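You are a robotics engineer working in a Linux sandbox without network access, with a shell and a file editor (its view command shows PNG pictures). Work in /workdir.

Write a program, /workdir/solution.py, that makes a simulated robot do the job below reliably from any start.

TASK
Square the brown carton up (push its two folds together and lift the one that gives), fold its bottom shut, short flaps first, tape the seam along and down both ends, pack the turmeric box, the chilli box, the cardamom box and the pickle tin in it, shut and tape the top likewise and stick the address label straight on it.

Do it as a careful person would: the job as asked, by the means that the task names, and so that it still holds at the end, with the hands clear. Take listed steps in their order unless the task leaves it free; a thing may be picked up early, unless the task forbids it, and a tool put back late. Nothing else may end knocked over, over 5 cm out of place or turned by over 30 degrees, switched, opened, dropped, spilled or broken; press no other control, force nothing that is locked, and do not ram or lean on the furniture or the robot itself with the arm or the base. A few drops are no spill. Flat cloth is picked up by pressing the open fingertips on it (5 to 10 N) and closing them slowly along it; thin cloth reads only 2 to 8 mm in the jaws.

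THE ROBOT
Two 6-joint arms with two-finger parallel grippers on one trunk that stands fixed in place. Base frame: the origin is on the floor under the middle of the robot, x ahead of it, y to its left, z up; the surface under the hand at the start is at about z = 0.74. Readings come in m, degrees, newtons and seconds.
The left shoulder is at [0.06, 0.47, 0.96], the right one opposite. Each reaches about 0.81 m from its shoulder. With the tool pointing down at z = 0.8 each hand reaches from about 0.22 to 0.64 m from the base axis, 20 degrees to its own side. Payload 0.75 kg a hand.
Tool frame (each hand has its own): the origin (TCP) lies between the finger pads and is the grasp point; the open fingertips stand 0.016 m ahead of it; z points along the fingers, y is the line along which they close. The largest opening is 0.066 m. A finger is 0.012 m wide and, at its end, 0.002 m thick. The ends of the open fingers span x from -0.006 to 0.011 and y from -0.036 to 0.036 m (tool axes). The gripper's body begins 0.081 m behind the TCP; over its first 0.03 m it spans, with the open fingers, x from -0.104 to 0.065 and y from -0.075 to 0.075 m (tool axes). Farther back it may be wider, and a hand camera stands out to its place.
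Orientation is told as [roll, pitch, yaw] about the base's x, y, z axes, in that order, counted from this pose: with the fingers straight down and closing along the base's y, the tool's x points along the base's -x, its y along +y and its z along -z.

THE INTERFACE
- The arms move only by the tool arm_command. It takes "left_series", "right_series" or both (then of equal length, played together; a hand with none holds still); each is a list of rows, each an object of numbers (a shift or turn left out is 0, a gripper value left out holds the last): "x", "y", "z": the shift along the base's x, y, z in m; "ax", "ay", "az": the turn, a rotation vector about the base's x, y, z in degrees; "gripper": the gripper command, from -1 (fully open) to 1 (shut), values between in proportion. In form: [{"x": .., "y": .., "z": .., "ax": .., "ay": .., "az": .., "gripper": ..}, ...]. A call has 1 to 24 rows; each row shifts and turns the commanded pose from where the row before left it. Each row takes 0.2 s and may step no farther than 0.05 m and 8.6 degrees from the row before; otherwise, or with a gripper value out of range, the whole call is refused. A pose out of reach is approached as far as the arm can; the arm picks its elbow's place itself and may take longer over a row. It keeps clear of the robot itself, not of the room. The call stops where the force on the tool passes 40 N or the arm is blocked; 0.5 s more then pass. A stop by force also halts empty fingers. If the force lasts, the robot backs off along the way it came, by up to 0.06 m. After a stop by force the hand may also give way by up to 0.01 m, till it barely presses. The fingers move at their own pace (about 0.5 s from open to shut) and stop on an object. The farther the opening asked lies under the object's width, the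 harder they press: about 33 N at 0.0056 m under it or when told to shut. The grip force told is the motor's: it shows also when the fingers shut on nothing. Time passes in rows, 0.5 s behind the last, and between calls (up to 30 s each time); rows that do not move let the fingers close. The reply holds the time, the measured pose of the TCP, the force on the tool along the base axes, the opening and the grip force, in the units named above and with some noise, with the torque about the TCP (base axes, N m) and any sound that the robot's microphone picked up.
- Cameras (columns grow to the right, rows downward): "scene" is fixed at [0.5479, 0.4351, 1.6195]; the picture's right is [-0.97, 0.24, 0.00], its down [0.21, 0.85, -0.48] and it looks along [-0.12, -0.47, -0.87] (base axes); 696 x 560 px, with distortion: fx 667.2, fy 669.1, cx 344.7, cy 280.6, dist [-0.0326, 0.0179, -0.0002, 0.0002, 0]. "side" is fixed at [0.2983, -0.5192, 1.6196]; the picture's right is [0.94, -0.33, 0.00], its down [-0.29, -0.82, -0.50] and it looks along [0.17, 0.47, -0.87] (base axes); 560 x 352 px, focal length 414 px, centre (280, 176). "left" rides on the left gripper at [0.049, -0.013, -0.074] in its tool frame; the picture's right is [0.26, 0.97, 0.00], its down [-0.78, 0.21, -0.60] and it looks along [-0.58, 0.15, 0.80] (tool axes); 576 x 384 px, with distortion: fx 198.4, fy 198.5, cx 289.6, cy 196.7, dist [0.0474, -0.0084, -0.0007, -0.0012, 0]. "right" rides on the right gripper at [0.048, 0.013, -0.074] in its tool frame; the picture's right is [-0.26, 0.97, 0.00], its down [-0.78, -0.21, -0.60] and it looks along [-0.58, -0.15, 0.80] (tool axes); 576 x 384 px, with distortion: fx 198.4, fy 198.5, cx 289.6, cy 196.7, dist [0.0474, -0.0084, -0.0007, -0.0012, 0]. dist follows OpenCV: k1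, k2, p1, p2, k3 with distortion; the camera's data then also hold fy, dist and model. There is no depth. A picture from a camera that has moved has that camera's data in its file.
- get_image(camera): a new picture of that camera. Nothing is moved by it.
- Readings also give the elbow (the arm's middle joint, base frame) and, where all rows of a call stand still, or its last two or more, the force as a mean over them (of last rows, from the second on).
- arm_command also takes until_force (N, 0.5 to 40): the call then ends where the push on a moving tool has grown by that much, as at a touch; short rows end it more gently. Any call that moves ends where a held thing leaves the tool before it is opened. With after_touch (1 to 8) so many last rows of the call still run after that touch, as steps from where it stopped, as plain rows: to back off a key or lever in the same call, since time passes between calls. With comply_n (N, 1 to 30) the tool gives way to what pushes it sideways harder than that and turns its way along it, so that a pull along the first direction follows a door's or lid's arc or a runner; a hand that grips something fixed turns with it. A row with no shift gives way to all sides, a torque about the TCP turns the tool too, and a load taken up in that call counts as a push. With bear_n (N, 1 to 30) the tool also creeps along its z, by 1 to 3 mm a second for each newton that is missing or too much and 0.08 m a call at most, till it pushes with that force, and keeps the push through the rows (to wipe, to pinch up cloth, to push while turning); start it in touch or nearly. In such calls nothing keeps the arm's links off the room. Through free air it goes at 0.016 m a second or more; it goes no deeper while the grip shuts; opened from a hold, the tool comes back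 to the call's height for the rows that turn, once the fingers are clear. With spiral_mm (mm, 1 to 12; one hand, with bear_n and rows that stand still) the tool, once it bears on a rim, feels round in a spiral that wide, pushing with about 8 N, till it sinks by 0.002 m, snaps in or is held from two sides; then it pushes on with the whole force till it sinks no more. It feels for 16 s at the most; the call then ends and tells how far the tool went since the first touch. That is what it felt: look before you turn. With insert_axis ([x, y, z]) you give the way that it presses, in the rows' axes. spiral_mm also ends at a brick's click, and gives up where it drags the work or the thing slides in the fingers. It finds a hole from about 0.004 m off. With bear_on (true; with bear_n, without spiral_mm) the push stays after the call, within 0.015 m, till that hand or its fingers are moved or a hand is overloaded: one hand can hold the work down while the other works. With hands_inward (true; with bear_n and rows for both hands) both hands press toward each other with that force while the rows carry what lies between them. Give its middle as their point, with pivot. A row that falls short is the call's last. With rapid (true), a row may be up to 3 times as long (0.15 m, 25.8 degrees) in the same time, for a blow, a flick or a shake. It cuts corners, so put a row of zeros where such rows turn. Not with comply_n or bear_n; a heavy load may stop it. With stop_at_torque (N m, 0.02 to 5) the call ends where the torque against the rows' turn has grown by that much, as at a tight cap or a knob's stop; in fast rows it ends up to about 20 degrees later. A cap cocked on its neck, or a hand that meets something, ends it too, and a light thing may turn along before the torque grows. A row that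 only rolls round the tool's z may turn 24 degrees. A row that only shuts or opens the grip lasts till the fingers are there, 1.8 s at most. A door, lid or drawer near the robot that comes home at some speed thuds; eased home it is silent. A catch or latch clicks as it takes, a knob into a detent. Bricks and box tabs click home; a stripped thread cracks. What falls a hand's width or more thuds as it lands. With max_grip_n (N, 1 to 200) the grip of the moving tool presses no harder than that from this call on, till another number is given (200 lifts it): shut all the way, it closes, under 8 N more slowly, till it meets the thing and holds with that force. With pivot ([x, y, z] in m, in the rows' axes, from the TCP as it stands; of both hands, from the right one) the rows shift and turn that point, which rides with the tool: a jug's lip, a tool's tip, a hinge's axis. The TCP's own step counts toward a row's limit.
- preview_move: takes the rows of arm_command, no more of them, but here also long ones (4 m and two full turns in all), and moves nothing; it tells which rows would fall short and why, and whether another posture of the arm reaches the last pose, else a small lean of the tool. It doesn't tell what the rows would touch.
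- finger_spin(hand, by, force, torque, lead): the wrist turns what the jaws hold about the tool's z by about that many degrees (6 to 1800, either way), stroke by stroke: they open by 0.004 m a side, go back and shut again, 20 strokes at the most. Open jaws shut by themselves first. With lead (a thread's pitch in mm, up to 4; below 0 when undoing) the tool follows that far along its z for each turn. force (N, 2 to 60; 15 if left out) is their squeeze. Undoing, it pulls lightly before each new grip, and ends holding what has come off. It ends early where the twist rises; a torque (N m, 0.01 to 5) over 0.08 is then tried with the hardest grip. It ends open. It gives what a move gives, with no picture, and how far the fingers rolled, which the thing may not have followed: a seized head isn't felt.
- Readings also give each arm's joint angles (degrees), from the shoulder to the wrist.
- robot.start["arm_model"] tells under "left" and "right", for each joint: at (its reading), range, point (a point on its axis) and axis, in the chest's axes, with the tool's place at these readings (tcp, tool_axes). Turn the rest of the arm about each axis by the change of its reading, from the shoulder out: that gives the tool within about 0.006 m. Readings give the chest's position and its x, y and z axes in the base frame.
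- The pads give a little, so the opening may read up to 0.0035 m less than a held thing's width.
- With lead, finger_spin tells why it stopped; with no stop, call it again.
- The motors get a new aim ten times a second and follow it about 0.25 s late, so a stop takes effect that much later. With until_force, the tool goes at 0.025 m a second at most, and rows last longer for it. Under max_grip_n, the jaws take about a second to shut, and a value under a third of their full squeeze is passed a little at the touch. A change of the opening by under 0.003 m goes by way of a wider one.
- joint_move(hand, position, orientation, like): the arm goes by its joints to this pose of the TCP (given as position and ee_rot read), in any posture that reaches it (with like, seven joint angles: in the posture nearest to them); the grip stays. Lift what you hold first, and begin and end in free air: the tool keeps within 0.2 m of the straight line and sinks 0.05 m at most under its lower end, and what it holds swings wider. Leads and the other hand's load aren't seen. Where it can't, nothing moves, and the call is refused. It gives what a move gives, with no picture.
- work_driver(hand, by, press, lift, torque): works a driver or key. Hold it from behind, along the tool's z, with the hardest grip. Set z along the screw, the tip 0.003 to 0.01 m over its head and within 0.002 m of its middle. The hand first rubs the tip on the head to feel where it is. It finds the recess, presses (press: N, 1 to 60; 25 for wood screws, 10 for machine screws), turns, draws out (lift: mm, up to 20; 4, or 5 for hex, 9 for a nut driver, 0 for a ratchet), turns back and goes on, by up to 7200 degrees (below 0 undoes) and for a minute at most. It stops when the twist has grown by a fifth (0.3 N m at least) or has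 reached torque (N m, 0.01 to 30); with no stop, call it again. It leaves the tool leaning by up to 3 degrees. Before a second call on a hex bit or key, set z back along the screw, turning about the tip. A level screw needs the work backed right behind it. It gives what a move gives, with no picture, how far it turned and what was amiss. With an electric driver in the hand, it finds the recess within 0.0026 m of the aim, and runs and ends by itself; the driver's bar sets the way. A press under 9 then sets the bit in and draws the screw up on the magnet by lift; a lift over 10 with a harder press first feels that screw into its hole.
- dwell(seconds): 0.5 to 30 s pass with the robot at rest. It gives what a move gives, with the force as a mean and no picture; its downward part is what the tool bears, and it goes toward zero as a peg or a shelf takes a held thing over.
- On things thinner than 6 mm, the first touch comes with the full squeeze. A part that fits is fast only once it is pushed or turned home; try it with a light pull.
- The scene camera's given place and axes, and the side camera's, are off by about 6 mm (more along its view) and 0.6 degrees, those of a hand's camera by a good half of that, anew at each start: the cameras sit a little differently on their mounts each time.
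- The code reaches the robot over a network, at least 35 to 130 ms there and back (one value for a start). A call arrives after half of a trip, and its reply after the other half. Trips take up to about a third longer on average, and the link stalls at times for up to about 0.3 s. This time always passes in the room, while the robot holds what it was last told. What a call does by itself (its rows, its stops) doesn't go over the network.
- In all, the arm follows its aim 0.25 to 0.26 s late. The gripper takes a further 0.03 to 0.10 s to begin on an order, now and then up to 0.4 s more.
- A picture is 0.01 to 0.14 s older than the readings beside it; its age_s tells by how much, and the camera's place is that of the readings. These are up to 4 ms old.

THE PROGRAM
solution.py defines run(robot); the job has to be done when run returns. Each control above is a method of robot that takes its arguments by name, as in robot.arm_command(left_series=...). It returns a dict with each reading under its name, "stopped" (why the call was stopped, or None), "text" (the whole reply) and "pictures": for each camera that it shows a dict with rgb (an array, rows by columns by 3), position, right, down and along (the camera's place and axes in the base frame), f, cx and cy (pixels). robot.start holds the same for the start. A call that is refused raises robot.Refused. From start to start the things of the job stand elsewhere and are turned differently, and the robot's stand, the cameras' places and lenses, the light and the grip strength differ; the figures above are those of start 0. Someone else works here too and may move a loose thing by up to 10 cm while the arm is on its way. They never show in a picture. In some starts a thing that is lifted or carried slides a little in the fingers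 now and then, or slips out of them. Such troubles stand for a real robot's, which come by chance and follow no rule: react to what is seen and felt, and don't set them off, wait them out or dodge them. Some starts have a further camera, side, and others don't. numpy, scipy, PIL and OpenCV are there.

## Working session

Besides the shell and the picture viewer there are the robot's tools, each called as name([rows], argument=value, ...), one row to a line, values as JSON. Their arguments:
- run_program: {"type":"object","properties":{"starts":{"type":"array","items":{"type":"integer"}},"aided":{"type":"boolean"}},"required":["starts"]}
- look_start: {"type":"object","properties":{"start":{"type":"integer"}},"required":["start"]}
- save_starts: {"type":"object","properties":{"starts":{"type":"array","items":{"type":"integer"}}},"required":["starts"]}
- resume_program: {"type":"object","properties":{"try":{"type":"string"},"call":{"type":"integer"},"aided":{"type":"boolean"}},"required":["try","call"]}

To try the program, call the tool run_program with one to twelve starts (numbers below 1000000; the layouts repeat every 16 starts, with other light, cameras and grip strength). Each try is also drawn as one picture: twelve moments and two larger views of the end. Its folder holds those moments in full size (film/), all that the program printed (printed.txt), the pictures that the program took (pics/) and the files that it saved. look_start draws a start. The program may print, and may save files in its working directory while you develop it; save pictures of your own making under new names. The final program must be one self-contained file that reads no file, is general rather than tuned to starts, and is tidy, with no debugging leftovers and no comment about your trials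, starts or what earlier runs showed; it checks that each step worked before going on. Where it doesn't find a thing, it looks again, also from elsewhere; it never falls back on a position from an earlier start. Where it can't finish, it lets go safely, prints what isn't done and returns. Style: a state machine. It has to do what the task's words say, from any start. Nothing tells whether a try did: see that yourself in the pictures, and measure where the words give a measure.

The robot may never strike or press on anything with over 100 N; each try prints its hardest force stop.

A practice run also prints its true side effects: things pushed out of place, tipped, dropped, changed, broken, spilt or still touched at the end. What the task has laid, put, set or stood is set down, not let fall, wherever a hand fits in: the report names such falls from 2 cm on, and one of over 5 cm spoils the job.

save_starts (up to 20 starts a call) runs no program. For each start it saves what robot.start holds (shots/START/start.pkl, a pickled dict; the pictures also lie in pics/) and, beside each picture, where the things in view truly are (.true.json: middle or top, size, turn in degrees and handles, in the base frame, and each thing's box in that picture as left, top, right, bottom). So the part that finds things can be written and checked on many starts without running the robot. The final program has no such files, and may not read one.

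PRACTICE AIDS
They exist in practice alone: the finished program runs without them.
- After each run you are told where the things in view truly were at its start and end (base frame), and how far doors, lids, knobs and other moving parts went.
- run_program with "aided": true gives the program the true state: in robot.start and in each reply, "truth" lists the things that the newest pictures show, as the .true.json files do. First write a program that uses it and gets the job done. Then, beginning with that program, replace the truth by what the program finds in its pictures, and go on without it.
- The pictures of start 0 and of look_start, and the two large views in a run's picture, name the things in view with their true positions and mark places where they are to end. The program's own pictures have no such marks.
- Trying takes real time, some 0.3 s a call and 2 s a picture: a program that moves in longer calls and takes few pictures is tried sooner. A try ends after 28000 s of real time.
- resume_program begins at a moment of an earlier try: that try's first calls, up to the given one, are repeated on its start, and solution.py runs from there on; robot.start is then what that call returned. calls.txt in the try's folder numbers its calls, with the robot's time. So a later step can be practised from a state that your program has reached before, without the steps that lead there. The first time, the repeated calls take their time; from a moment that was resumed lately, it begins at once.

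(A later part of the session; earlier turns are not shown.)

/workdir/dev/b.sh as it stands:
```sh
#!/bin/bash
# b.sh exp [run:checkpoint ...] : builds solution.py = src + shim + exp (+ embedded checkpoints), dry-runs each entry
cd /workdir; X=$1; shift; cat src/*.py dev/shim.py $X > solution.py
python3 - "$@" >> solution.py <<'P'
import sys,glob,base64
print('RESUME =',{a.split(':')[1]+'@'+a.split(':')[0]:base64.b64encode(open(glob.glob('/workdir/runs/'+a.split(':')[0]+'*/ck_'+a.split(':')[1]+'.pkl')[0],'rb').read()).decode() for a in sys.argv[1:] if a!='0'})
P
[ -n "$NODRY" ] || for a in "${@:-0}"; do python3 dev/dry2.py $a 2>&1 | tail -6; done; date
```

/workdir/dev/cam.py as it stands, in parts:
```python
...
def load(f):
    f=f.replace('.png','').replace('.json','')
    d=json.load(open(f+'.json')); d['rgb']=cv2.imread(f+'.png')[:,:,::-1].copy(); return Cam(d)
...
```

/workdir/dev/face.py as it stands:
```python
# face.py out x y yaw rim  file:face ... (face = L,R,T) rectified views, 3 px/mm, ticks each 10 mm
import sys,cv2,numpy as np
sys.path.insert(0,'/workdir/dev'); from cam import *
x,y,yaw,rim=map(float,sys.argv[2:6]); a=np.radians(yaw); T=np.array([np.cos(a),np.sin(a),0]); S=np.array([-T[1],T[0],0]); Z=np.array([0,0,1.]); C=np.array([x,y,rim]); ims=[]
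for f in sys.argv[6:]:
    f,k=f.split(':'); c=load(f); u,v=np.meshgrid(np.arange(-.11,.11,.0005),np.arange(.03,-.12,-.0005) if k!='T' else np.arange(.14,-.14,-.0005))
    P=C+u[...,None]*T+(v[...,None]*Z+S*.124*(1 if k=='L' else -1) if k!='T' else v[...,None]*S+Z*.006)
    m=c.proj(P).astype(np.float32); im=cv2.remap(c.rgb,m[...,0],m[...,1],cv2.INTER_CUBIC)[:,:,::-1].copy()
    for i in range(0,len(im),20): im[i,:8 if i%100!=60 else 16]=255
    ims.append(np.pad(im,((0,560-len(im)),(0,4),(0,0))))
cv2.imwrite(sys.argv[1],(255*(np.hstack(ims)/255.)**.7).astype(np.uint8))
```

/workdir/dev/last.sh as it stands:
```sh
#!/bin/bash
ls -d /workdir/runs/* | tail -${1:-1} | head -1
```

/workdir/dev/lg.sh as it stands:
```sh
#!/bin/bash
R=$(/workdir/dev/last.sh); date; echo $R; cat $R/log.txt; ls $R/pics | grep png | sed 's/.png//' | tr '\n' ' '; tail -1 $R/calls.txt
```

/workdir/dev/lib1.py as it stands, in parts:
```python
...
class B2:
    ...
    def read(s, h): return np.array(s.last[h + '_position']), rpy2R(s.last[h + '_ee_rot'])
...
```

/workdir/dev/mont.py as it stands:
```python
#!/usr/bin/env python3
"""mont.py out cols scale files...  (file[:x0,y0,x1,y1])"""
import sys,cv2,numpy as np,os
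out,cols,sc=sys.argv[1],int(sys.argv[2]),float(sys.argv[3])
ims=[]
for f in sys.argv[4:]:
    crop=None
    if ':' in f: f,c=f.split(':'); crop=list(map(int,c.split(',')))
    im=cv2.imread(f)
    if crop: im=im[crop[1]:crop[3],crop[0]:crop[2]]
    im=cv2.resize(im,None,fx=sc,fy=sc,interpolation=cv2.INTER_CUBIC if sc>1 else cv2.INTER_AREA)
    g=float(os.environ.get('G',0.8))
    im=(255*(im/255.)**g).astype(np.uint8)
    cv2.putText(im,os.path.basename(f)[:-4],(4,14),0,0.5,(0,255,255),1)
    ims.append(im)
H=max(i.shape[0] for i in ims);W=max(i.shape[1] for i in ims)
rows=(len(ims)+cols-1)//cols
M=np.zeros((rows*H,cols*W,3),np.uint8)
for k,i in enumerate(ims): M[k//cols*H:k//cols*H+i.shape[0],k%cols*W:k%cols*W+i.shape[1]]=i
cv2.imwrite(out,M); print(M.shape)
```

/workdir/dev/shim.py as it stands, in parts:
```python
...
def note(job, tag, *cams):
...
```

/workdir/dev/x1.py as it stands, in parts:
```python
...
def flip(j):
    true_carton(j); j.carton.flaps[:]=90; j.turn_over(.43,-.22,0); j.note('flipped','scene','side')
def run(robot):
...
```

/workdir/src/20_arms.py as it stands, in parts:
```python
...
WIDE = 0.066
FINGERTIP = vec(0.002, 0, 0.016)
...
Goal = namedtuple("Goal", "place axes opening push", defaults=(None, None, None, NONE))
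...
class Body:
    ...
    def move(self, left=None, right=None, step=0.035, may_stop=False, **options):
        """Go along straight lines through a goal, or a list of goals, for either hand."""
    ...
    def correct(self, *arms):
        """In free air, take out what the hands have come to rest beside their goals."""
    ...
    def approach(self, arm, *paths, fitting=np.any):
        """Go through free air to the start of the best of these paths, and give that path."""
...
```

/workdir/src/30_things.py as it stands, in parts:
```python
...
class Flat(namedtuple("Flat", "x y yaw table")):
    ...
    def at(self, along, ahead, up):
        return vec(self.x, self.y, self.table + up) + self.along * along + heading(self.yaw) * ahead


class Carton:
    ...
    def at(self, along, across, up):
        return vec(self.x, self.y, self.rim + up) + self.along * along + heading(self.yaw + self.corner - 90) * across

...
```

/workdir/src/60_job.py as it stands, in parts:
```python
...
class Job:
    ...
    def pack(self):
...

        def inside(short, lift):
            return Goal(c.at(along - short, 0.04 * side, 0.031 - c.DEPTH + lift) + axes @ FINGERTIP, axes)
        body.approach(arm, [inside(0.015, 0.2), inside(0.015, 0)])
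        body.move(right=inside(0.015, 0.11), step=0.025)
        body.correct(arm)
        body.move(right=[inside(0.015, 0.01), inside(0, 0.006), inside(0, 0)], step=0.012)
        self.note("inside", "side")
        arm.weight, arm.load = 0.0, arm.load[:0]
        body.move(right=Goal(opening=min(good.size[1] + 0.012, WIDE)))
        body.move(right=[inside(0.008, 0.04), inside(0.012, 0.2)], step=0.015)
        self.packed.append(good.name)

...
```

```bash
cd /workdir && dev/lg.sh | grep -v '^   l ' | cut -c1-200 | head -150
```

```text
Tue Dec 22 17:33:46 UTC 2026
/workdir/runs/047_start0
* see call 108 t 184.7  bbf=89 fbf=90 lbf=89 lw=89 rbf=92 | carton [0.335, -0.243, 0.876] y-62.0 t90 | pe gun [0.505, -0.395, 1.16] y109.0 t90
   r [ 0.486 -0.34   1.019] e [-4  1 -8] [0 1 0] F [ 2  0 -5] q [  1 -14 115 -73 -27  73] w 0.0217
  carton [ 0.412 -0.203  0.876] 28.0 89.45099777093222
  sound heard 112 rip, rip
* edge 112 cmd [-0.125  0.     0.03 ] kin [-0.115  0.003  0.034]  w 0.0217 F [-1  0 -8] q [  4 -12 129 -45 -37  48]
  sound heard 113 rip
* on 113 cmd [-0.1    0.     0.018] kin [-0.106  0.002  0.019]  w 0.0217 F [-1  4  6] q [  8 -12 132 -37 -36  38]
  sound heard 114 rip, rip, rip
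  sound heard 118 rip, rip
  sound heard 119 rip
  sound heard 120 rip
* down 120 cmd [ 0.136  0.    -0.056] kin [ 0.112  0.005 -0.051]  w 0.0237 F [6 0 0] q [ 82  24 108  55 -60 -91]
  sound heard 121 snap
== checkpoint cut call 124 t 228.0
  jm [  4 -13   0 110 -73   6  76] [  4 -12   0 112 -72   6  76] 1.2
* free call 137 t 253.1  bbf=90 fbf=90 lbf=89 rbf=92 | carton [0.334, -0.238, 0.876] y-62.0 t90 | pe gun [0.458, -0.506, 0.769] y9.0 t0
   r [ 0.321 -0.449  1.158] e [-3 -2  4] [ 0  2 -1] F [ 0  0 -4] q [  5 -33 102  -2  85   3] w 0.0496
== checkpoint back call 138 t 254.0
* see call 142 t 254.0  bbf=90 fbf=90 lbf=89 rbf=92 | carton [0.334, -0.238, 0.876] y-62.0 t90 | pe gun [0.458, -0.506, 0.769] y9.0 t0
   r [ 0.325 -0.446  1.161] e [1 1 7] [ 0 -1  1] F [2 0 4] q [  5 -34 103  -3  82   2] w 0.0496
  carton [ 0.4108 -0.1972  0.876 ] 28.0 90.0
  jm [ 47  21   0 107   2 -11   1] [ 47  21   0 107   1 -11   2] 1.4
* pinched call 154 t 267.5  bbf=90 fbf=90 lbf=89 lw=89 rbf=92 | carton [0.332, -0.24, 0.876] y-62.0 t90
   r [ 0.471 -0.312  0.857] e [ 2 -5  2] [-1 -1 -1] F [16 -8 -3] q [ 1 41 81 42 91 51] w 0.06
* half call 156 t 273.0  bbf=90 fbf=90 lbf=89 lw=89 rbf=90 | carton [0.395, -0.217, 0.868] y-90.0 t7
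   r [ 0.424 -0.334  0.961] e [ 3 -2 11] [ 1 -1 -1] F [-7 -6  1] q [-11  27 114  77 100 -50] w 0.06
* over call 158 t 277.9  fbf=90 lbf=89 lw=89 rbf=89 | carton [0.515, -0.223, 0.849] y-89.0 t102
   r [ 0.433 -0.347  0.871] e [ 3 -3  7] [1 1 2] F [ 0 -8 -4] q [  -5   21  111   51   71 -126] w 0.0597
* flipped call 162 t 282.3  lbf=89 lw=89 rbf=89 | carton [0.508, -0.225, 0.792] y-90.0 t90 | pe gun [0.458, -0.506, 0.769] y9.0 t0
   r [ 0.431 -0.392  0.85 ] e [1 0 8] [1 1 2] F [ 0  0 -5] q [ -10   23  110   44   71 -127] w 0.0597
== checkpoint flip call 163 t 283.2
    turmeric box [0.349, 0.232, 0.757] -24.0 0
    chilli box [0.366, 0.293, 0.757] 175.0 0
    cardamom box [0.445, 0.253, 0.755] 73.0 0
    pickle tin [0.48, 0.31, 0.761] 160.0 0
* see call 168 t 283.2  lbf=89 lw=89 rbf=89 | carton [0.508, -0.225, 0.792] y-90.0 t90 | pe gun [0.458, -0.506, 0.769] y9.0 t0
   r [ 0.431 -0.392  0.85 ] e [1 0 8] [1 1 2] F [-2  1 -4] q [ -10   23  110   44   71 -127] w 0.0597
  carton [ 0.421 -0.225  0.792] 0.0 90.0
* ('relocate', Good(name='turmeric box', size=(0.09, 0.05, 0.034), x=0.349, y=0.232, yaw=-24.0, floor=0.74), Hold(tilt=0, aside=0, roll=180, behind=0.0), Good(name='turmeric box', size=(0.09, 0.05, 0.
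   r [ 0.326 -0.448  1.163] e [ 2 -1  8] [0 0 2] F [ 0 -2 -6] q [  3 -34 102  -1  83   0] w 0.0597
  jm [  40   31    0   93  -58   10 -122] [  40   33    0   93  -60    9 -120] 1.9
* lifted turmeric box call 182 t 302.1 
   r [ 0.326 -0.448  1.166] e [ 2 -1 12] [ 0 -1  2] F [ 0 -1 -2] q [  3 -34 101  -1  83   0] w 0.0597
    turmeric box [0.379, 0.045, 0.757] 58.0 0
    chilli box [0.367, 0.299, 0.757] 174.0 0
    cardamom box [0.445, 0.253, 0.755] 73.0 0
    pickle tin [0.48, 0.31, 0.761] 160.0 0
* see call 194 t 315.1  | carton [0.508, -0.225, 0.792] y-90.0 t90
   r [ 0.326 -0.448  1.167] e [ 2 -1 13] [ 0 -1  2] F [0 0 0] q [  4 -34 101  -1  83   0] w 0.0597
  carton [ 0.421 -0.225  0.792] 0.0 90.0
* lifted turmeric box call 205 t 328.4 
   r [0.376 0.04  0.82 ] e [2 2 0] [0 0 0] F [ 0  0 -6] q [59 39 78 -3 36  4] w 0.0494
* inside call 214 t 344.1  bbf=89 fbf=90 lbf=89 lw=89 rbf=89 | carton [0.508, -0.224, 0.792] y-90.0 t90
   r [ 0.47  -0.164  0.771] e [ 3 -2  8] [ 1 -1 -1] F [-6 -5  8] q [  33   31  110   80   14 -140] w 0.0493
    turmeric box [0.467, -0.152, 0.764] 88.0 0
    chilli box [0.367, 0.299, 0.757] 174.0 0
    cardamom box [0.445, 0.253, 0.755] 73.0 0
    pickle tin [0.48, 0.31, 0.761] 160.0 0
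* see call 221 t 348.9  fbf=90 lbf=89 lw=89 | carton [0.508, -0.224, 0.792] y-90.0 t90
   r [ 0.471 -0.173  0.966] e [3 2 3] [0 0 0] F [ 0  0 -6] q [ 31   9 101  18  39 -75] w 0.0624
  carton [ 0.421  -0.2255  0.7925] 0.0 90.98776039963982
* ('relocate', Good(name='chilli box', size=(0.09, 0.05, 0.034), x=0.367, y=0.299, yaw=174.0, floor=0.74), Hold(tilt=0, aside=0, roll=0, behind=0.0), Good(name='chilli box', size=(0.09, 0.05, 0.034), 
   r [ 0.327 -0.444  1.162] e [3 2 7] [-2  0  0] F [ 0  0 -4] q [  9 -33 101  -6  84   5] w 0.0624
* lifted chilli box call 231 t 367.2 
   r [ 0.326 -0.445  1.164] e [ 2  2 10] [-2  0  0] F [ 0  0 -1] q [  9 -33 101  -6  84   6] w 0.0624
    turmeric box [0.467, -0.152, 0.764] 88.0 0
    chilli box [0.372, 0.037, 0.757] 58.0 0
    cardamom box [0.445, 0.253, 0.755] 73.0 0
    pickle tin [0.48, 0.31, 0.761] 160.0 0
* see call 243 t 383.9  | carton [0.508, -0.224, 0.792] y-90.0 t90
   r [ 0.326 -0.446  1.166] e [ 2  1 11] [-2  0 -1] F [0 0 0] q [  8 -33 101  -6  84   6] w 0.0624
  carton [ 0.421 -0.224  0.792] 0.0 90.0
* lifted chilli box call 254 t 397.9 
   r [0.366 0.031 0.82 ] e [-1  2  0] [0 0 0] F [ 0 -1 -6] q [59 37 82 -3 34  4] w 0.049
  !! arm_command 158 412.7 stopped in row 8 (right hand): the force on the tool passed its limit at 47 N (the readings are from after the stop); the commanded pose is now the me | 
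135_side 136_scene 137_left 138_right 171_scene 172_side 174_side 175_scene 176_left 177_right 178_scene 179_left 180_right 189_side 192_side 194_side 197_scene 198_side 200_scene 201_side 202_scene 2
```

```bash
cd /workdir && ls runs/047_start0/film runs/047_start0; tail -12 runs/047_start0/calls.txt
```

```text
runs/047_start0:
calls.txt
ck_back.pkl
ck_cut.pkl
ck_flip.pkl
film
film.png
log.txt
pics
printed.txt
shots.pkl
solution.py

runs/047_start0/film:
00_184s.png
01_209s.png
02_234s.png
03_254s.png
04_273s.png
05_283s.png
06_299s.png
07_315s.png
08_334s.png
09_373s.png
10_384s.png
11_413s.png
251 393.3 s arm_command
252 394.9 s arm_command
253 396.6 s arm_command
254 397.9 s arm_command
255 403.5 s arm_command
256 406.1 s arm_command
257 406.9 s arm_command
258 407.6 s arm_command
259 409.0 s arm_command
260 409.8 s arm_command
261 410.6 s arm_command
262 412.7 s arm_command
```

View /workdir/runs/047_start0/film.png

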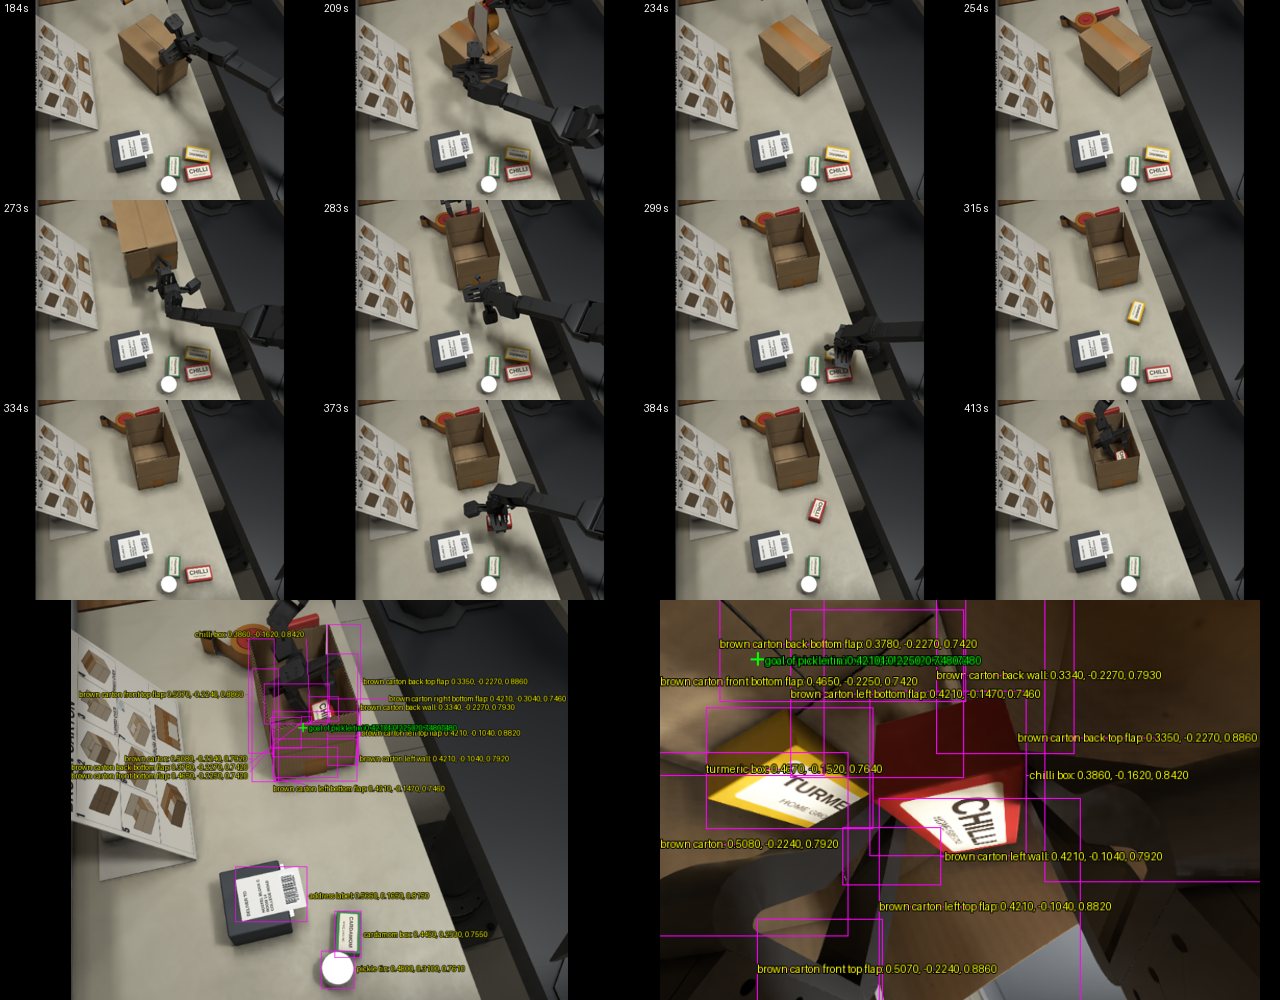

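```bash
cd /workdir && python3 -c "
import cv2; print(cv2.imread('runs/047_start0/film/11_413s.png').shape)"; ls runs/047_start0/pics | grep png | tail -14 | tr '\n' ' '; F=$(ls runs/047_start0/pics/*side.png | tail -3 | head -1); G=0.55 python3 dev/mont.py v/a.png 3 3.2 runs/047_start0/film/11_413s.png:250,0,420,230 $F:200,110,370,340 runs/047_start0/film/09_373s.png:300,220,470,450
```

```text
(400, 640, 3)
253_side.png 256_scene.png 257_side.png 258_scene.png 259_left.png 260_right.png 279_scene.png 280_side.png 281_scene.png 282_left.png 283_right.png 284_scene.png 285_left.png 286_right.png (736, 1632, 3)
```

View /workdir/v/a.png

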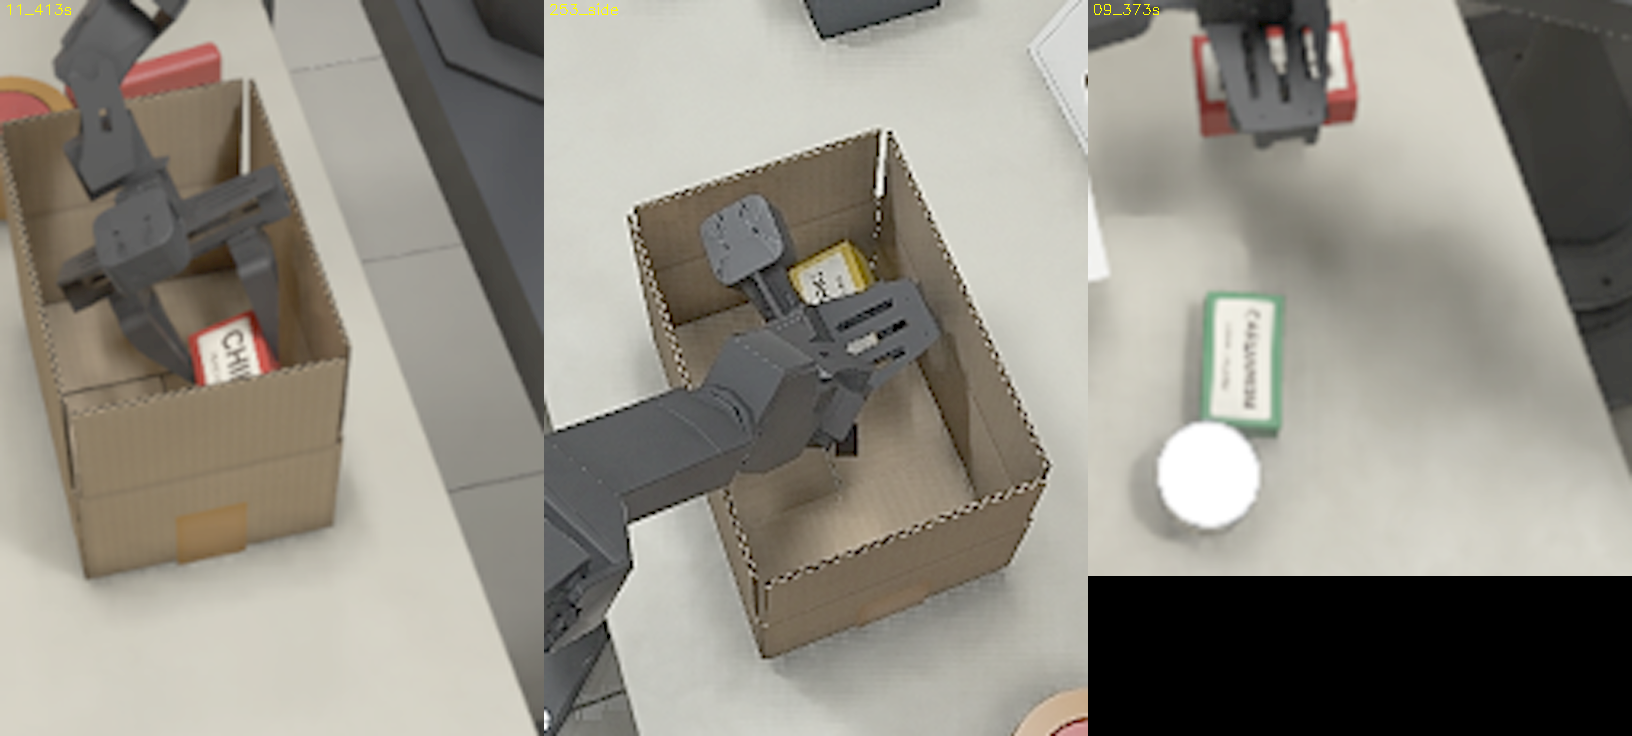

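```bash
cd /workdir
python3 - <<'P'
s=open('src/60_job.py').read()
a=s.index("        def inside(short, lift):"); b=s.index("        self.packed.append")
s=s[:a]+'''        def inside(short, out, lift):
            return Goal(c.at(along - short, out * side, 0.033 - c.DEPTH + lift) + axes @ FINGERTIP, axes)
        body.approach(arm, [inside(0.015, 0.029, 0.2), inside(0.015, 0.029, 0)])
        body.move(right=inside(0.015, 0.029, 0.13), step=0.025)
        body.correct(arm)
        body.move(right=[inside(0.015, 0.029, 0.055), inside(0.015, 0.038, 0.04), inside(0.015, 0.038, 0.01),
                         inside(0, 0.038, 0.006), inside(0, 0.038, 0)], step=0.01)
        self.note("inside", "side")
        arm.weight, arm.load = 0.0, arm.load[:0]
        body.move(right=Goal(opening=min(good.size[1] + 0.012, WIDE)))
        body.move(right=[inside(0.008, 0.034, 0.04), inside(0.012, 0.034, 0.2)], step=0.02)
'''+s[b:]
open('src/60_job.py','w').write(s)
P
sed -i 's/turn_over(.43,-.22,0)/turn_over(.44,-.22,0)/' dev/x1.py; dev/b.sh dev/x1.py 043:gun 047:flip | tail -3
```

```text
label
dry ok, t 821.4
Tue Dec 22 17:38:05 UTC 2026
```

resume_program(try="047_start0", call=163, aided=true)

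```text
start 0: the program ran to its end; ended at 792 s after 349 calls; force stops 0; side effects: none; picture: runs/048_start0/film.png
truly, at the start (base frame, m): brown carton middle [0.446, -0.085, 0.742], turned -90.0 degrees; turmeric box middle [0.313, 0.108, 0.757], turned -90.0 degrees; brown carton inside top [0.401, -0.085, 0.828], turned -90.0 degrees; chilli box middle [0.371, 0.229, 0.757], turned -142.0 degrees; cardamom box middle [0.453, 0.101, 0.755], turned 70.0 degrees; pickle tin middle [0.473, 0.26, 0.761], turned 174.0 degrees; address label middle [0.566, 0.165, 0.815], turned -90.0 degrees; brown carton left bottom flap middle [0.356, -0.05, 0.749], turned to 0.0 degrees (shut 90.0, open 0.0); brown carton front bottom flap middle [0.352, -0.085, 0.742], turned to 0.0 degrees (shut 90.0, open 0.0); brown carton left wall middle [0.446, -0.05, 0.749], turned to 2.0 degrees (shut 90.0, open 0.0); brown carton back bottom flap middle [0.352, -0.255, 0.752], turned to 0.0 degrees (shut 90.0, open 0.0); brown carton back wall middle [0.446, -0.255, 0.752], turned to 178.0 degrees (shut 90.0, open 0.0); brown carton left top flap middle [0.536, -0.05, 0.749], turned to 0.0 degrees (shut 90.0, open 0.0); brown carton front top flap middle [0.54, -0.085, 0.742], turned to 0.0 degrees (shut 90.0, open 0.0); brown carton back top flap middle [0.54, -0.255, 0.752], turned to 0.0 degrees (shut 90.0, open 0.0); label feeder middle [0.592, 0.165, 0.777], turned -90.0 degrees
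truly, at the end (base frame, m): brown carton middle [0.49, -0.147, 0.792], turned -63.0 degrees; address label middle [0.377, -0.211, 0.845], turned -153.0 degrees; brown carton right top flap middle [0.448, -0.258, 0.838], turned to 91.0 degrees (shut 90.0, open 0.0); brown carton back top flap middle [0.375, -0.208, 0.843], turned to 90.0 degrees (shut 90.0, open 0.0); brown carton right wall middle [0.468, -0.296, 0.792], turned to 89.3 degrees (shut 90.0, open 0.0); brown carton back wall middle [0.336, -0.228, 0.792], turned to 90.7 degrees (shut 90.0, open 0.0); red tape gun middle [0.468, -0.504, 0.769], turned 9.0 degrees
truly, parts that move: brown carton left bottom flap turns from 90 (shut) to 0 (open) degrees: 0 at the start, 0 to 90 on the way, 89.7 at the end; brown carton front bottom flap turns from 90 (shut) to 0 (open) degrees: 0 at the start, 0 to 90.3 on the way, 90 at the end; brown carton left wall turns from 90 (shut) to 0 (open) degrees: 2 at the start, 2 to 89.3 on the way, 89.3 at the end; brown carton back bottom flap turns from 90 (shut) to 0 (open) degrees: 0 at the start, 0 to 90 on the way, 90 at the end; brown carton back wall turns from 90 (shut) to 0 (open) degrees: 178 at the start, 90.7 to 178 on the way, 90.7 at the end; brown carton left top flap turns from 90 (shut) to 0 (open) degrees: 0 at the start, -0.2 to 94 on the way, 89.7 at the end; brown carton front top flap turns from 90 (shut) to 0 (open) degrees: 0 at the start, -1.1 to 89.6 on the way, 89.5 at the end; brown carton back top flap turns from 90 (shut) to 0 (open) degrees: 0 at the start, -1.7 to 90.3 on the way, 90 at the end
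packed
placed2
short2
held2
gun2
cut2
back2
label
```

```bash
cd /workdir && dev/lg.sh | grep -v '^   [lr] \|relocate\|lifted\|  jm' | cut -c1-170 | uniq | tail -90
```

```text
    pickle tin [0.48, 0.31, 0.761] 160.0 0
* see call 216 t 345.7  fbf=90 lbf=89 lw=89 | carton [0.48, -0.225, 0.792] y-89.0 t90
  carton [ 0.393  -0.2275  0.7925] 1.0 90.64597749756405
    turmeric box [0.436, -0.152, 0.764] 90.0 0
    chilli box [0.373, 0.039, 0.757] 59.0 0
    cardamom box [0.445, 0.253, 0.755] 73.0 0
    pickle tin [0.48, 0.31, 0.761] 160.0 0
* see call 237 t 380.6  | carton [0.48, -0.225, 0.792] y-89.0 t90
  carton [ 0.393  -0.2265  0.792 ] 1.0 90.0
* inside call 253 t 407.6  bbf=89 fbf=90 lbf=89 lw=89 rbf=89 | carton [0.476, -0.228, 0.793] y-91.0 t90
    turmeric box [0.434, -0.154, 0.764] 89.0 0
    chilli box [0.34, -0.156, 0.764] 92.0 0
    cardamom box [0.445, 0.253, 0.755] 73.0 0
    pickle tin [0.48, 0.31, 0.761] 160.0 0
* see call 260 t 411.9  bbf=89 lbf=89 lw=89 | carton [0.476, -0.228, 0.793] y-91.0 t90
  carton [ 0.389  -0.228   0.7925] -1.0 91.0
    turmeric box [0.434, -0.154, 0.764] 89.0 0
    chilli box [0.34, -0.156, 0.764] 92.0 0
    cardamom box [0.376, 0.023, 0.755] 57.0 0
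    pickle tin [0.481, 0.311, 0.761] 161.0 0
* see call 281 t 439.1  | carton [0.476, -0.228, 0.793] y-91.0 t90
  carton [ 0.389  -0.228   0.7925] -1.0 91.0
* inside call 298 t 468.9  bbf=89 fbf=90 lbf=89 lw=89 rbf=89 | carton [0.476, -0.228, 0.793] y-91.0 t90
    turmeric box [0.434, -0.154, 0.764] 89.0 0
    chilli box [0.34, -0.156, 0.764] 92.0 0
    cardamom box [0.434, -0.238, 0.761] 87.0 3
    pickle tin [0.481, 0.311, 0.761] 161.0 0
* see call 305 t 473.3  fbf=90 lw=89 rbf=89 | carton [0.476, -0.228, 0.792] y-91.0 t90
  carton [ 0.389  -0.228   0.7925] -1.0 91.0
    turmeric box [0.434, -0.154, 0.764] 89.0 0
    chilli box [0.34, -0.156, 0.764] 92.0 0
    cardamom box [0.434, -0.238, 0.761] 87.0 3
    pickle tin [0.372, 0.018, 0.761] 56.0 0
* see call 325 t 501.1  | carton [0.476, -0.228, 0.792] y-91.0 t90
  carton [ 0.389  -0.2265  0.792 ] -1.0 90.0
* inside call 342 t 528.6  bbf=89 fbf=90 lbf=89 lw=89 rbf=89 | carton [0.476, -0.228, 0.792] y-91.0 t90
    turmeric box [0.434, -0.154, 0.764] 89.0 0
    chilli box [0.34, -0.156, 0.764] 92.0 0
    cardamom box [0.434, -0.238, 0.761] 87.0 3
    pickle tin [0.34, -0.234, 0.764] 84.0 0
* packed call 347 t 535.8  | carton [0.476, -0.228, 0.793] y-91.0 t90
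== checkpoint packed call 348 t 536.7
* see call 352 t 536.7  | carton [0.476, -0.228, 0.793] y-91.0 t90 | pe gun [0.461, -0.507, 0.769] y9.0 t0
  carton [ 0.389  -0.228   0.7925] -1.0 91.0
* see call 365 t 556.2  bbf=90 lbf=89 lw=89 rbf=89 | carton [0.493, -0.143, 0.792] y-63.0 t90 | pe gun [0.461, -0.507, 0.769] y9.0 t0
  carton [ 0.416 -0.183  0.792] 27.0 90.45099777093222
== checkpoint placed2 call 366 t 557.3
* short call 373 t 565.0  lbf=89 ltf=79 lw=89 rbf=89 rtf=79 | carton [0.494, -0.146, 0.792] y-63.0 t90
* see call 379 t 572.1  bbf=90 fbf=90 lbf=89 ltf=93 lw=89 rtf=51 | carton [0.494, -0.145, 0.792] y-63.0 t90
  carton [ 0.4165 -0.1845  0.792 ] 27.0 90.0
* pinch call 385 t 580.5 
== checkpoint short2 call 388 t 583.8
* see call 392 t 583.8  bbf=90 fbf=90 lbf=89 ltf=93 lw=89 rbf=89 rtf=91 | carton [0.494, -0.146, 0.792] y-63.0 t90 | pe gun [0.461, -0.507, 0.769] y9.0 t0
  carton [ 0.417  -0.1865  0.792 ] 27.0 90.74320447200631
* fold right call 399 t 598.1  bbf=90 btf=69 fbf=90 lbf=89 ltf=93 lw=89 rbf=89 rtf=91 | carton [0.492, -0.149, 0.792] y-64.0 t90
* see call 404 t 600.4  bbf=90 btf=69 fbf=90 lbf=89 ltf=88 lw=89 rbf=89 rtf=91 | carton [0.492, -0.149, 0.792] y-64.0 t90 | pe gun [0.461, -0.507, 0.769] y9.0 t0
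  carton [ 0.4145 -0.188   0.792 ] 26.0 90.71272038493808
* fold left call 411 t 609.2  btf=70 fbf=90 ftf=70 ltf=88 lw=89 rbf=89 rtf=91 | carton [0.491, -0.15, 0.792] y-64.0 t90 | pe gun [0.461, -0.507, 0.769] y9.0 t0
* creased call 415 t 613.3  btf=70 fbf=90 ftf=34 ltf=88 lw=89 rbf=89 rtf=91 | carton [0.49, -0.15, 0.792] y-64.0 t90 | pe gun [0.461, -0.507, 0.769] y9.0 t0
* straddle call 423 t 628.4  btf=70 fbf=90 ftf=55 ltf=88 lw=89 rbf=89 rtf=91 | carton [0.49, -0.15, 0.792] y-64.0 t90 | pe gun [0.461, -0.507, 0.769] y9.0 t0
* held call 427 t 632.5  btf=82 fbf=90 ftf=79 ltf=89 lw=89 rtf=91 | carton [0.49, -0.15, 0.792] y-64.0 t90 | pe gun [0.461, -0.507, 0.769] y9.0 t0
== checkpoint held2 call 428 t 633.3
* gun call 434 t 648.3  btf=86 fbf=90 ftf=84 ltf=89 lw=89 rtf=91 | carton [0.49, -0.15, 0.792] y-64.0 t90 | pe gun [0.43, -0.499, 0.917] y26.0 t53
  roller [ 0.188   0.0325 -0.007 ] [0.1969 0.0331 0.0042]
== checkpoint gun2 call 439 t 657.0
* see call 443 t 657.0  btf=87 ftf=85 ltf=89 lw=89 rtf=91 | carton [0.49, -0.15, 0.792] y-64.0 t90 | pe gun [0.51, -0.394, 1.154] y56.0 t95
  carton [ 0.413  -0.1895  0.792 ] 26.0 91.15723452920702
  sound heard 446 rip, snap, rip, snap, rip, rip
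* edge 446 cmd [-0.125  0.     0.03 ] kin [-0.114  0.002  0.033]  w 0.0216 F [ -1   0 -11] q [  8  -4 134 -35 -40  36]
  sound heard 447 rip
* on 447 cmd [-0.1    0.     0.018] kin [-0.105  0.003  0.021]  w 0.0216 F [-2  2  9] q [ 12  -4 136 -26 -41  26]
  sound heard 448 rip, rip, rip
  sound heard 452 rip, rip
  sound heard 453 rip
  sound heard 454 rip, snap, rip
* down 454 cmd [ 0.136  0.    -0.056] kin [ 0.109  0.004 -0.05 ]  w 0.0241 F [ 4 -1  0] q [ 82  40  96  62 -63 -92]
  sound heard 455 snap
== checkpoint cut2 call 458 t 700.1
* free call 471 t 725.5  btf=90 rtf=91 | carton [0.49, -0.149, 0.792] y-64.0 t90 | pe gun [0.468, -0.504, 0.769] y9.0 t0
== checkpoint back2 call 472 t 726.5
* see call 476 t 726.5  btf=90 rtf=91 | carton [0.49, -0.149, 0.792] y-64.0 t90
  carton [ 0.4125 -0.1885  0.792 ] 26.0 91.00691218202624
* label call 483 t 738.6  btf=90 ftf=89 ltf=89 lw=89 rtf=91 | carton [0.49, -0.149, 0.792] y-64.0 t90
* hover call 489 t 750.7  btf=90 ftf=89 ltf=89 lw=89 rtf=91 | carton [0.49, -0.149, 0.792] y-64.0 t90 | pe gun [0.468, -0.504, 0.769] y9.0 t0
* laid call 491 t 754.2  btf=90 ftf=89 ltf=89 lw=89 rtf=91 | carton [0.49, -0.149, 0.792] y-64.0 t90 | pe gun [0.468, -0.504, 0.769] y9.0 t0
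* left off call 499 t 766.6  btf=90 ftf=89 ltf=89 lw=89 rtf=91 | carton [0.49, -0.147, 0.792] y-63.0 t90 | pe gun [0.468, -0.504, 0.769] y9.0 t0
* done call 511 t 790.8  btf=90 rtf=91 | carton [0.49, -0.147, 0.792] y-63.0 t90
{'name': 'address label', 'centre': [0.377, -0.211, 0.845], 'size': [0.076, 0.114, 0.0], 'yaw': -153.0, 'tilt': 0, 'foot_top_z': [0.845, 0.845]}
== checkpoint label call 512 t 791.7
202_scene 203_side 204_scene 205_left 206_right 207_scene 208_left 209_right 227_scene 228_side 229_scene 230_left 231_right 232_scene 233_left 234_right 249_side 252_sce
```

```bash
cd /workdir; R=runs/048_start0/pics; S=$(ls $R/*scene.png | tail -1); D=$(ls $R/*side.png | tail -1); python3 dev/face.py v/a.png .4125 -.187 27 .84 $S:L $D:R $D:T; grep -A2 'gun call\|pinch\|held call' runs/048_start0/log.txt | cut -c1-150; python3 dev/mont.py v/b.png 2 2.2 $S:200,60,500,320 $D:180,110,420,300;  python3 -c "
import cv2,numpy as np
a,b=cv2.imread('v/a.png'),cv2.imread('v/b.png'); w=min(a.shape[1],b.shape[1]); cv2.imwrite('v/a.png',np.vstack([a[:,:w],b[:,:w]]))"
```

```text
* pinch call 385 t 580.5 
   l [ 0.415 -0.091  0.848] e [ 0  2 -2] [0 0 0] F [ 1 -3 10] q [ 54  46  91 -10 -31  10] w 0.0347
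   r [ 0.484 -0.288  0.809] e [ 0 -3  0] [ 0  0 -1] F [1 0 6] q [ 24  24 104  -2  37   0] w 0.0064
--
* held call 427 t 632.5  btf=82 fbf=90 ftf=79 ltf=89 lw=89 rtf=91 | carton [0.49, -0.15, 0.792] y-64.0 t90 | pe gun [0.461, -0.507, 0.769] y9.0 t0
   l [ 0.389 -0.117  0.858] e [10 -1 31] [-3 -2  0] F [ 2 -2 12] q [58 44 70  8 23 -6] w 0.0657
   r [ 0.448 -0.322  0.86 ] e [-2 -2 -2] [0 0 1] F [-9  1  5] q [ -3  56  78  62 114 -65] w 0.0124
--
* gun call 434 t 648.3  btf=86 fbf=90 ftf=84 ltf=89 lw=89 rtf=91 | carton [0.49, -0.15, 0.792] y-64.0 t90 | pe gun [0.43, -0.499, 0.917] y26.0 t53
   l [ 0.387 -0.117  0.854] e [ 7 -1 27] [-3 -2  0] F [ 1 -1 10] q [58 44 70  8 23 -6] w 0.0654
   r [ 0.405 -0.532  0.958] e [ 0 -2 -5] [0 1 0] F [-1  0 -8] q [  2  30  79 -25 118 156] w 0.0216
(572, 1320, 3)
```

View /workdir/v/a.png

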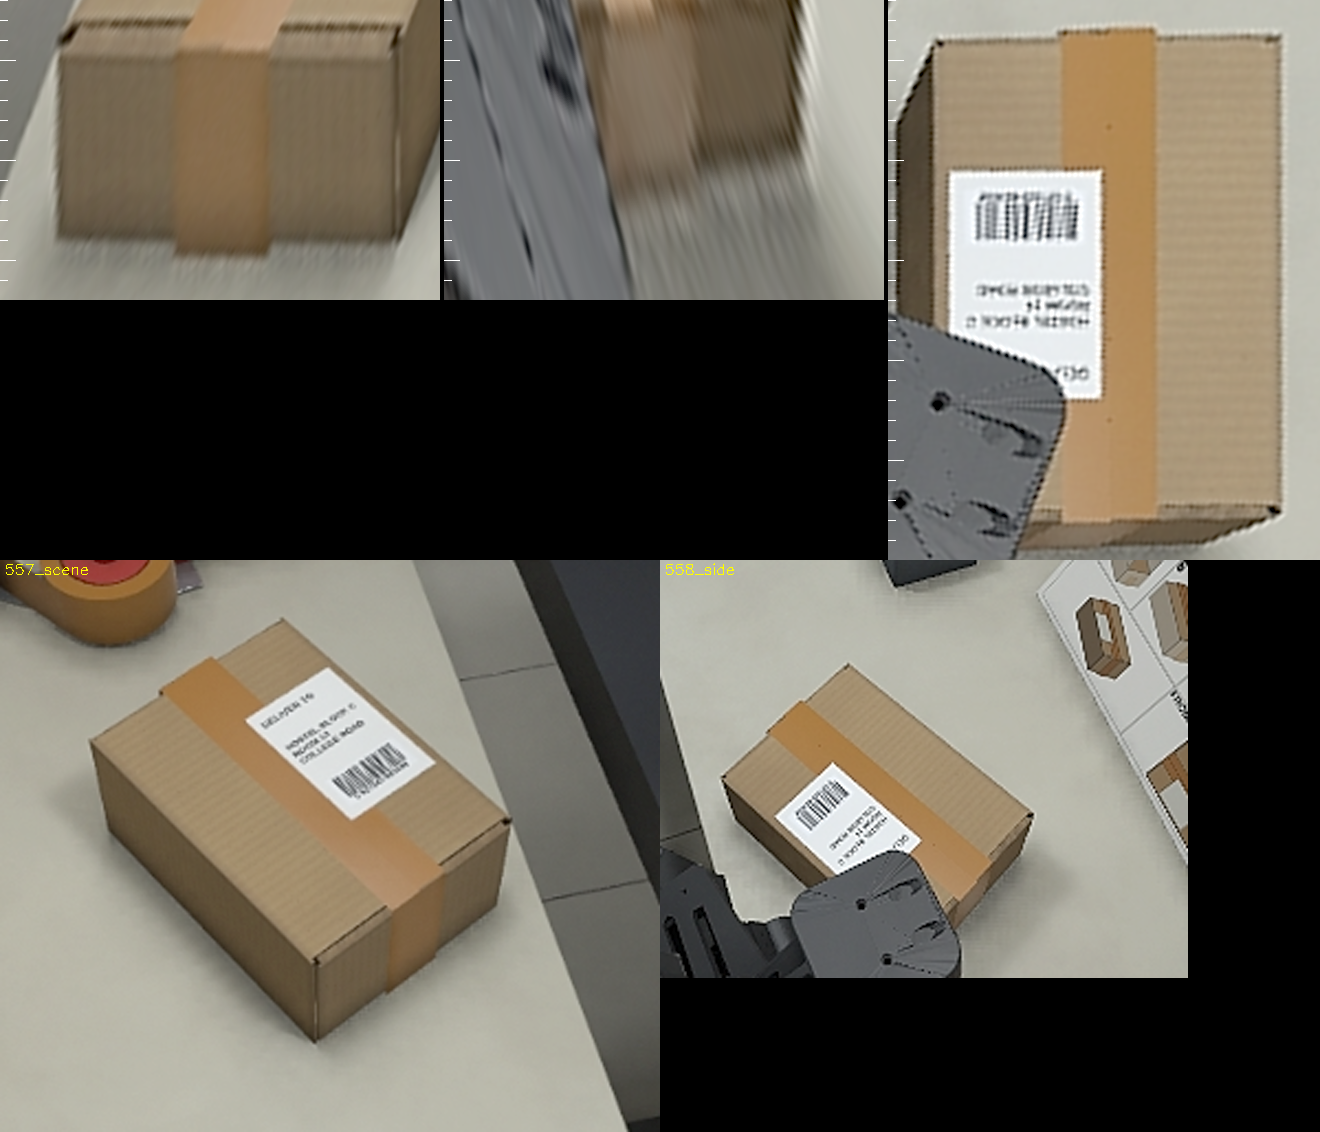

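```bash
cd /workdir
mkdir -p bak && cp -r src bak/src_048 && cp dev/x1.py dev/shim.py bak/; cat dev/c4.py | head -40; python3 - <<'P'
import pickle
r=pickle.load(open('runs/004_start0/rec.pkl','rb')); print(type(r),len(r)); print(r[0].keys() if isinstance(r[0],dict) else [type(x) for x in r[0]])
f=open('runs/048_start0/shots.pkl','rb'); s=pickle.load(f); print(s['keys'],{k:v for k,v in s['pic'].items() if k!='rgb'})
P
```

```text
import sys,os; sys.path.insert(0,'/workdir/dev'); os.chdir('/tmp')
exec(open('/workdir/dev/lib0.py').read())
np.set_printoptions(precision=1,suppress=True,linewidth=200)
out=pickle.load(open('/workdir/dev/pnp.pkl','rb'))
def grav(h,q):
    p,R,O,A=fk(h,q,True); e,w=O[2],O[3]
    ms=[(0.8,(O[0]+e)/2+0*e,1),(0.7,e+(w-e)*.6,2),(0.9,w+R[:,2]*.085-R[:,0]*.012,5)]
    t=np.zeros(6)
    for m,c,k in ms:
        for j in range(k+1): t[j]+=A[j]@np.cross(c-O[j],[0,0,-9.81*m])
    return t
for key,D in out.items():
    h=key[1]
    for mode in ('off','off+cam','off+cam+g'):
        As=[];bs=[]
        for q,x,sd,R,qc in D:
            p,R,O,A=fk(h,q,True); J=np.vstack([np.cross(A,p-O).T,A.T])*np.pi/180
            M=[J]; pr=[3]*6
            if 'cam' in mode: M.append(np.block([[R*1e-3,np.zeros((3,3))],[np.zeros((3,3)),R*np.pi/180]])); pr+=[3]*3+[.4]*3
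            if '+g' in mode: M.append((J*grav(h,q))[:,1:5]); pr+=[1,1,5,5]
            W=np.r_[[1/.002]*3,[57/.4]*3]
            As.append(np.hstack(M)*W[:,None]); bs.append(x*W)
        A_=np.vstack(As+[np.diag(1/np.array(pr))]); b_=np.r_[np.concatenate(bs),np.zeros(len(pr))]
        w=np.ones(len(b_))
        for it in range(5):
            s=np.linalg.lstsq(A_*w[:,None],b_*w,rcond=None)[0]; r=b_-A_@s; w=1/np.sqrt(1+(r/2)**2)
        r=(r[:len(D)*6].reshape(-1,6))*([2]*3+[.4]*3)
        print(key,mode,s,'rms',np.sqrt((r**2).mean(0)))
D=out[(0,'right')]; h='right'; q0=None
for key in [(0,'right'),(3,'left')]:
  h=key[1]; q0=np.zeros(6)
  for q,x,sd,R,qc in out[key]:
    p,R,O,A=fk(h,q,True); J=np.vstack([np.cross(A,p-O).T,A.T])*np.pi/180
    print(q.round(0),'dq',np.linalg.solve(J,x),'g',grav(h,q)[1:]*[1,1,10,10,10],'dir',np.sign(q-q0).astype(int)); q0=q
<class 'tuple'> 2
dict_keys(['stopped', 'text', 't', 'left_position', 'left_ee_rot', 'left_ft_force', 'left_torque', 'left_gripper_width', 'left_finger_force', 'left_joint angles', 'left_elbow', 'right_position', 'right_ee_rot', 'right_ft_force', 'right_torque', 'right_gripper_width', 'right_finger_force', 'right_joint angles', 'right_elbow', 'chest position', 'chest axes', 'truth', 'pictures', 'arm_model'])
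['stopped', 'text', 'taken', 'truth', 'pictures'] {'position': array([0.5479, 0.4351, 1.6195]), 'right': array([-0.9714,  0.2376,  0.    ]), 'down': array([ 0.2078,  0.8498, -0.4845]), 'along': array([-0.1151, -0.4706, -0.8748]), 'f': 667.2, 'cx': 344.7, 'cy': 280.6, 'fy': 669.1, 'dist': array([-0.0326,  0.0179, -0.0002,  0.0002,  0.    ]), 'model': 'radial', 'age_s': 0.095}
```

save_starts(starts=[16,17,18,19,20,21,22,23,24,25,26,27,28,29,30,31])

```text
shots/16: start.pkl, pics/000_scene.true.json, pics/000_right.true.json, pics/000_left.true.json, pics/000_side.true.json
shots/17: start.pkl, pics/000_scene.true.json, pics/000_right.true.json, pics/000_left.true.json, pics/000_side.true.json
shots/18: start.pkl, pics/000_scene.true.json, pics/000_right.true.json, pics/000_left.true.json, pics/000_side.true.json
shots/19: start.pkl, pics/000_scene.true.json, pics/000_right.true.json, pics/000_left.true.json, pics/000_side.true.json
shots/20: start.pkl, pics/000_scene.true.json, pics/000_right.true.json, pics/000_left.true.json, pics/000_side.true.json
shots/21: start.pkl, pics/000_scene.true.json, pics/000_right.true.json, pics/000_left.true.json, pics/000_side.true.json
shots/22: start.pkl, pics/000_scene.true.json, pics/000_right.true.json, pics/000_left.true.json, pics/000_side.true.json
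shots/23: start.pkl, pics/000_scene.true.json, pics/000_right.true.json, pics/000_left.true.json, pics/000_side.true.json
shots/24: start.pkl, pics/000_scene.true.json, pics/000_right.true.json, pics/000_left.true.json, pics/000_side.true.json
shots/25: start.pkl, pics/000_scene.true.json, pics/000_right.true.json, pics/000_left.true.json, pics/000_side.true.json
shots/26: start.pkl, pics/000_scene.true.json, pics/000_right.true.json, pics/000_left.true.json, pics/000_side.true.json
shots/27: start.pkl, pics/000_scene.true.json, pics/000_right.true.json, pics/000_left.true.json, pics/000_side.true.json
shots/28: start.pkl, pics/000_scene.true.json, pics/000_right.true.json, pics/000_left.true.json, pics/000_side.true.json
shots/29: start.pkl, pics/000_scene.true.json, pics/000_right.true.json, pics/000_left.true.json, pics/000_side.true.json
shots/30: start.pkl, pics/000_scene.true.json, pics/000_right.true.json, pics/000_left.true.json, pics/000_side.true.json
shots/31: start.pkl, pics/000_scene.true.json, pics/000_right.true.json, pics/000_left.true.json, pics/000_side.true.json
```

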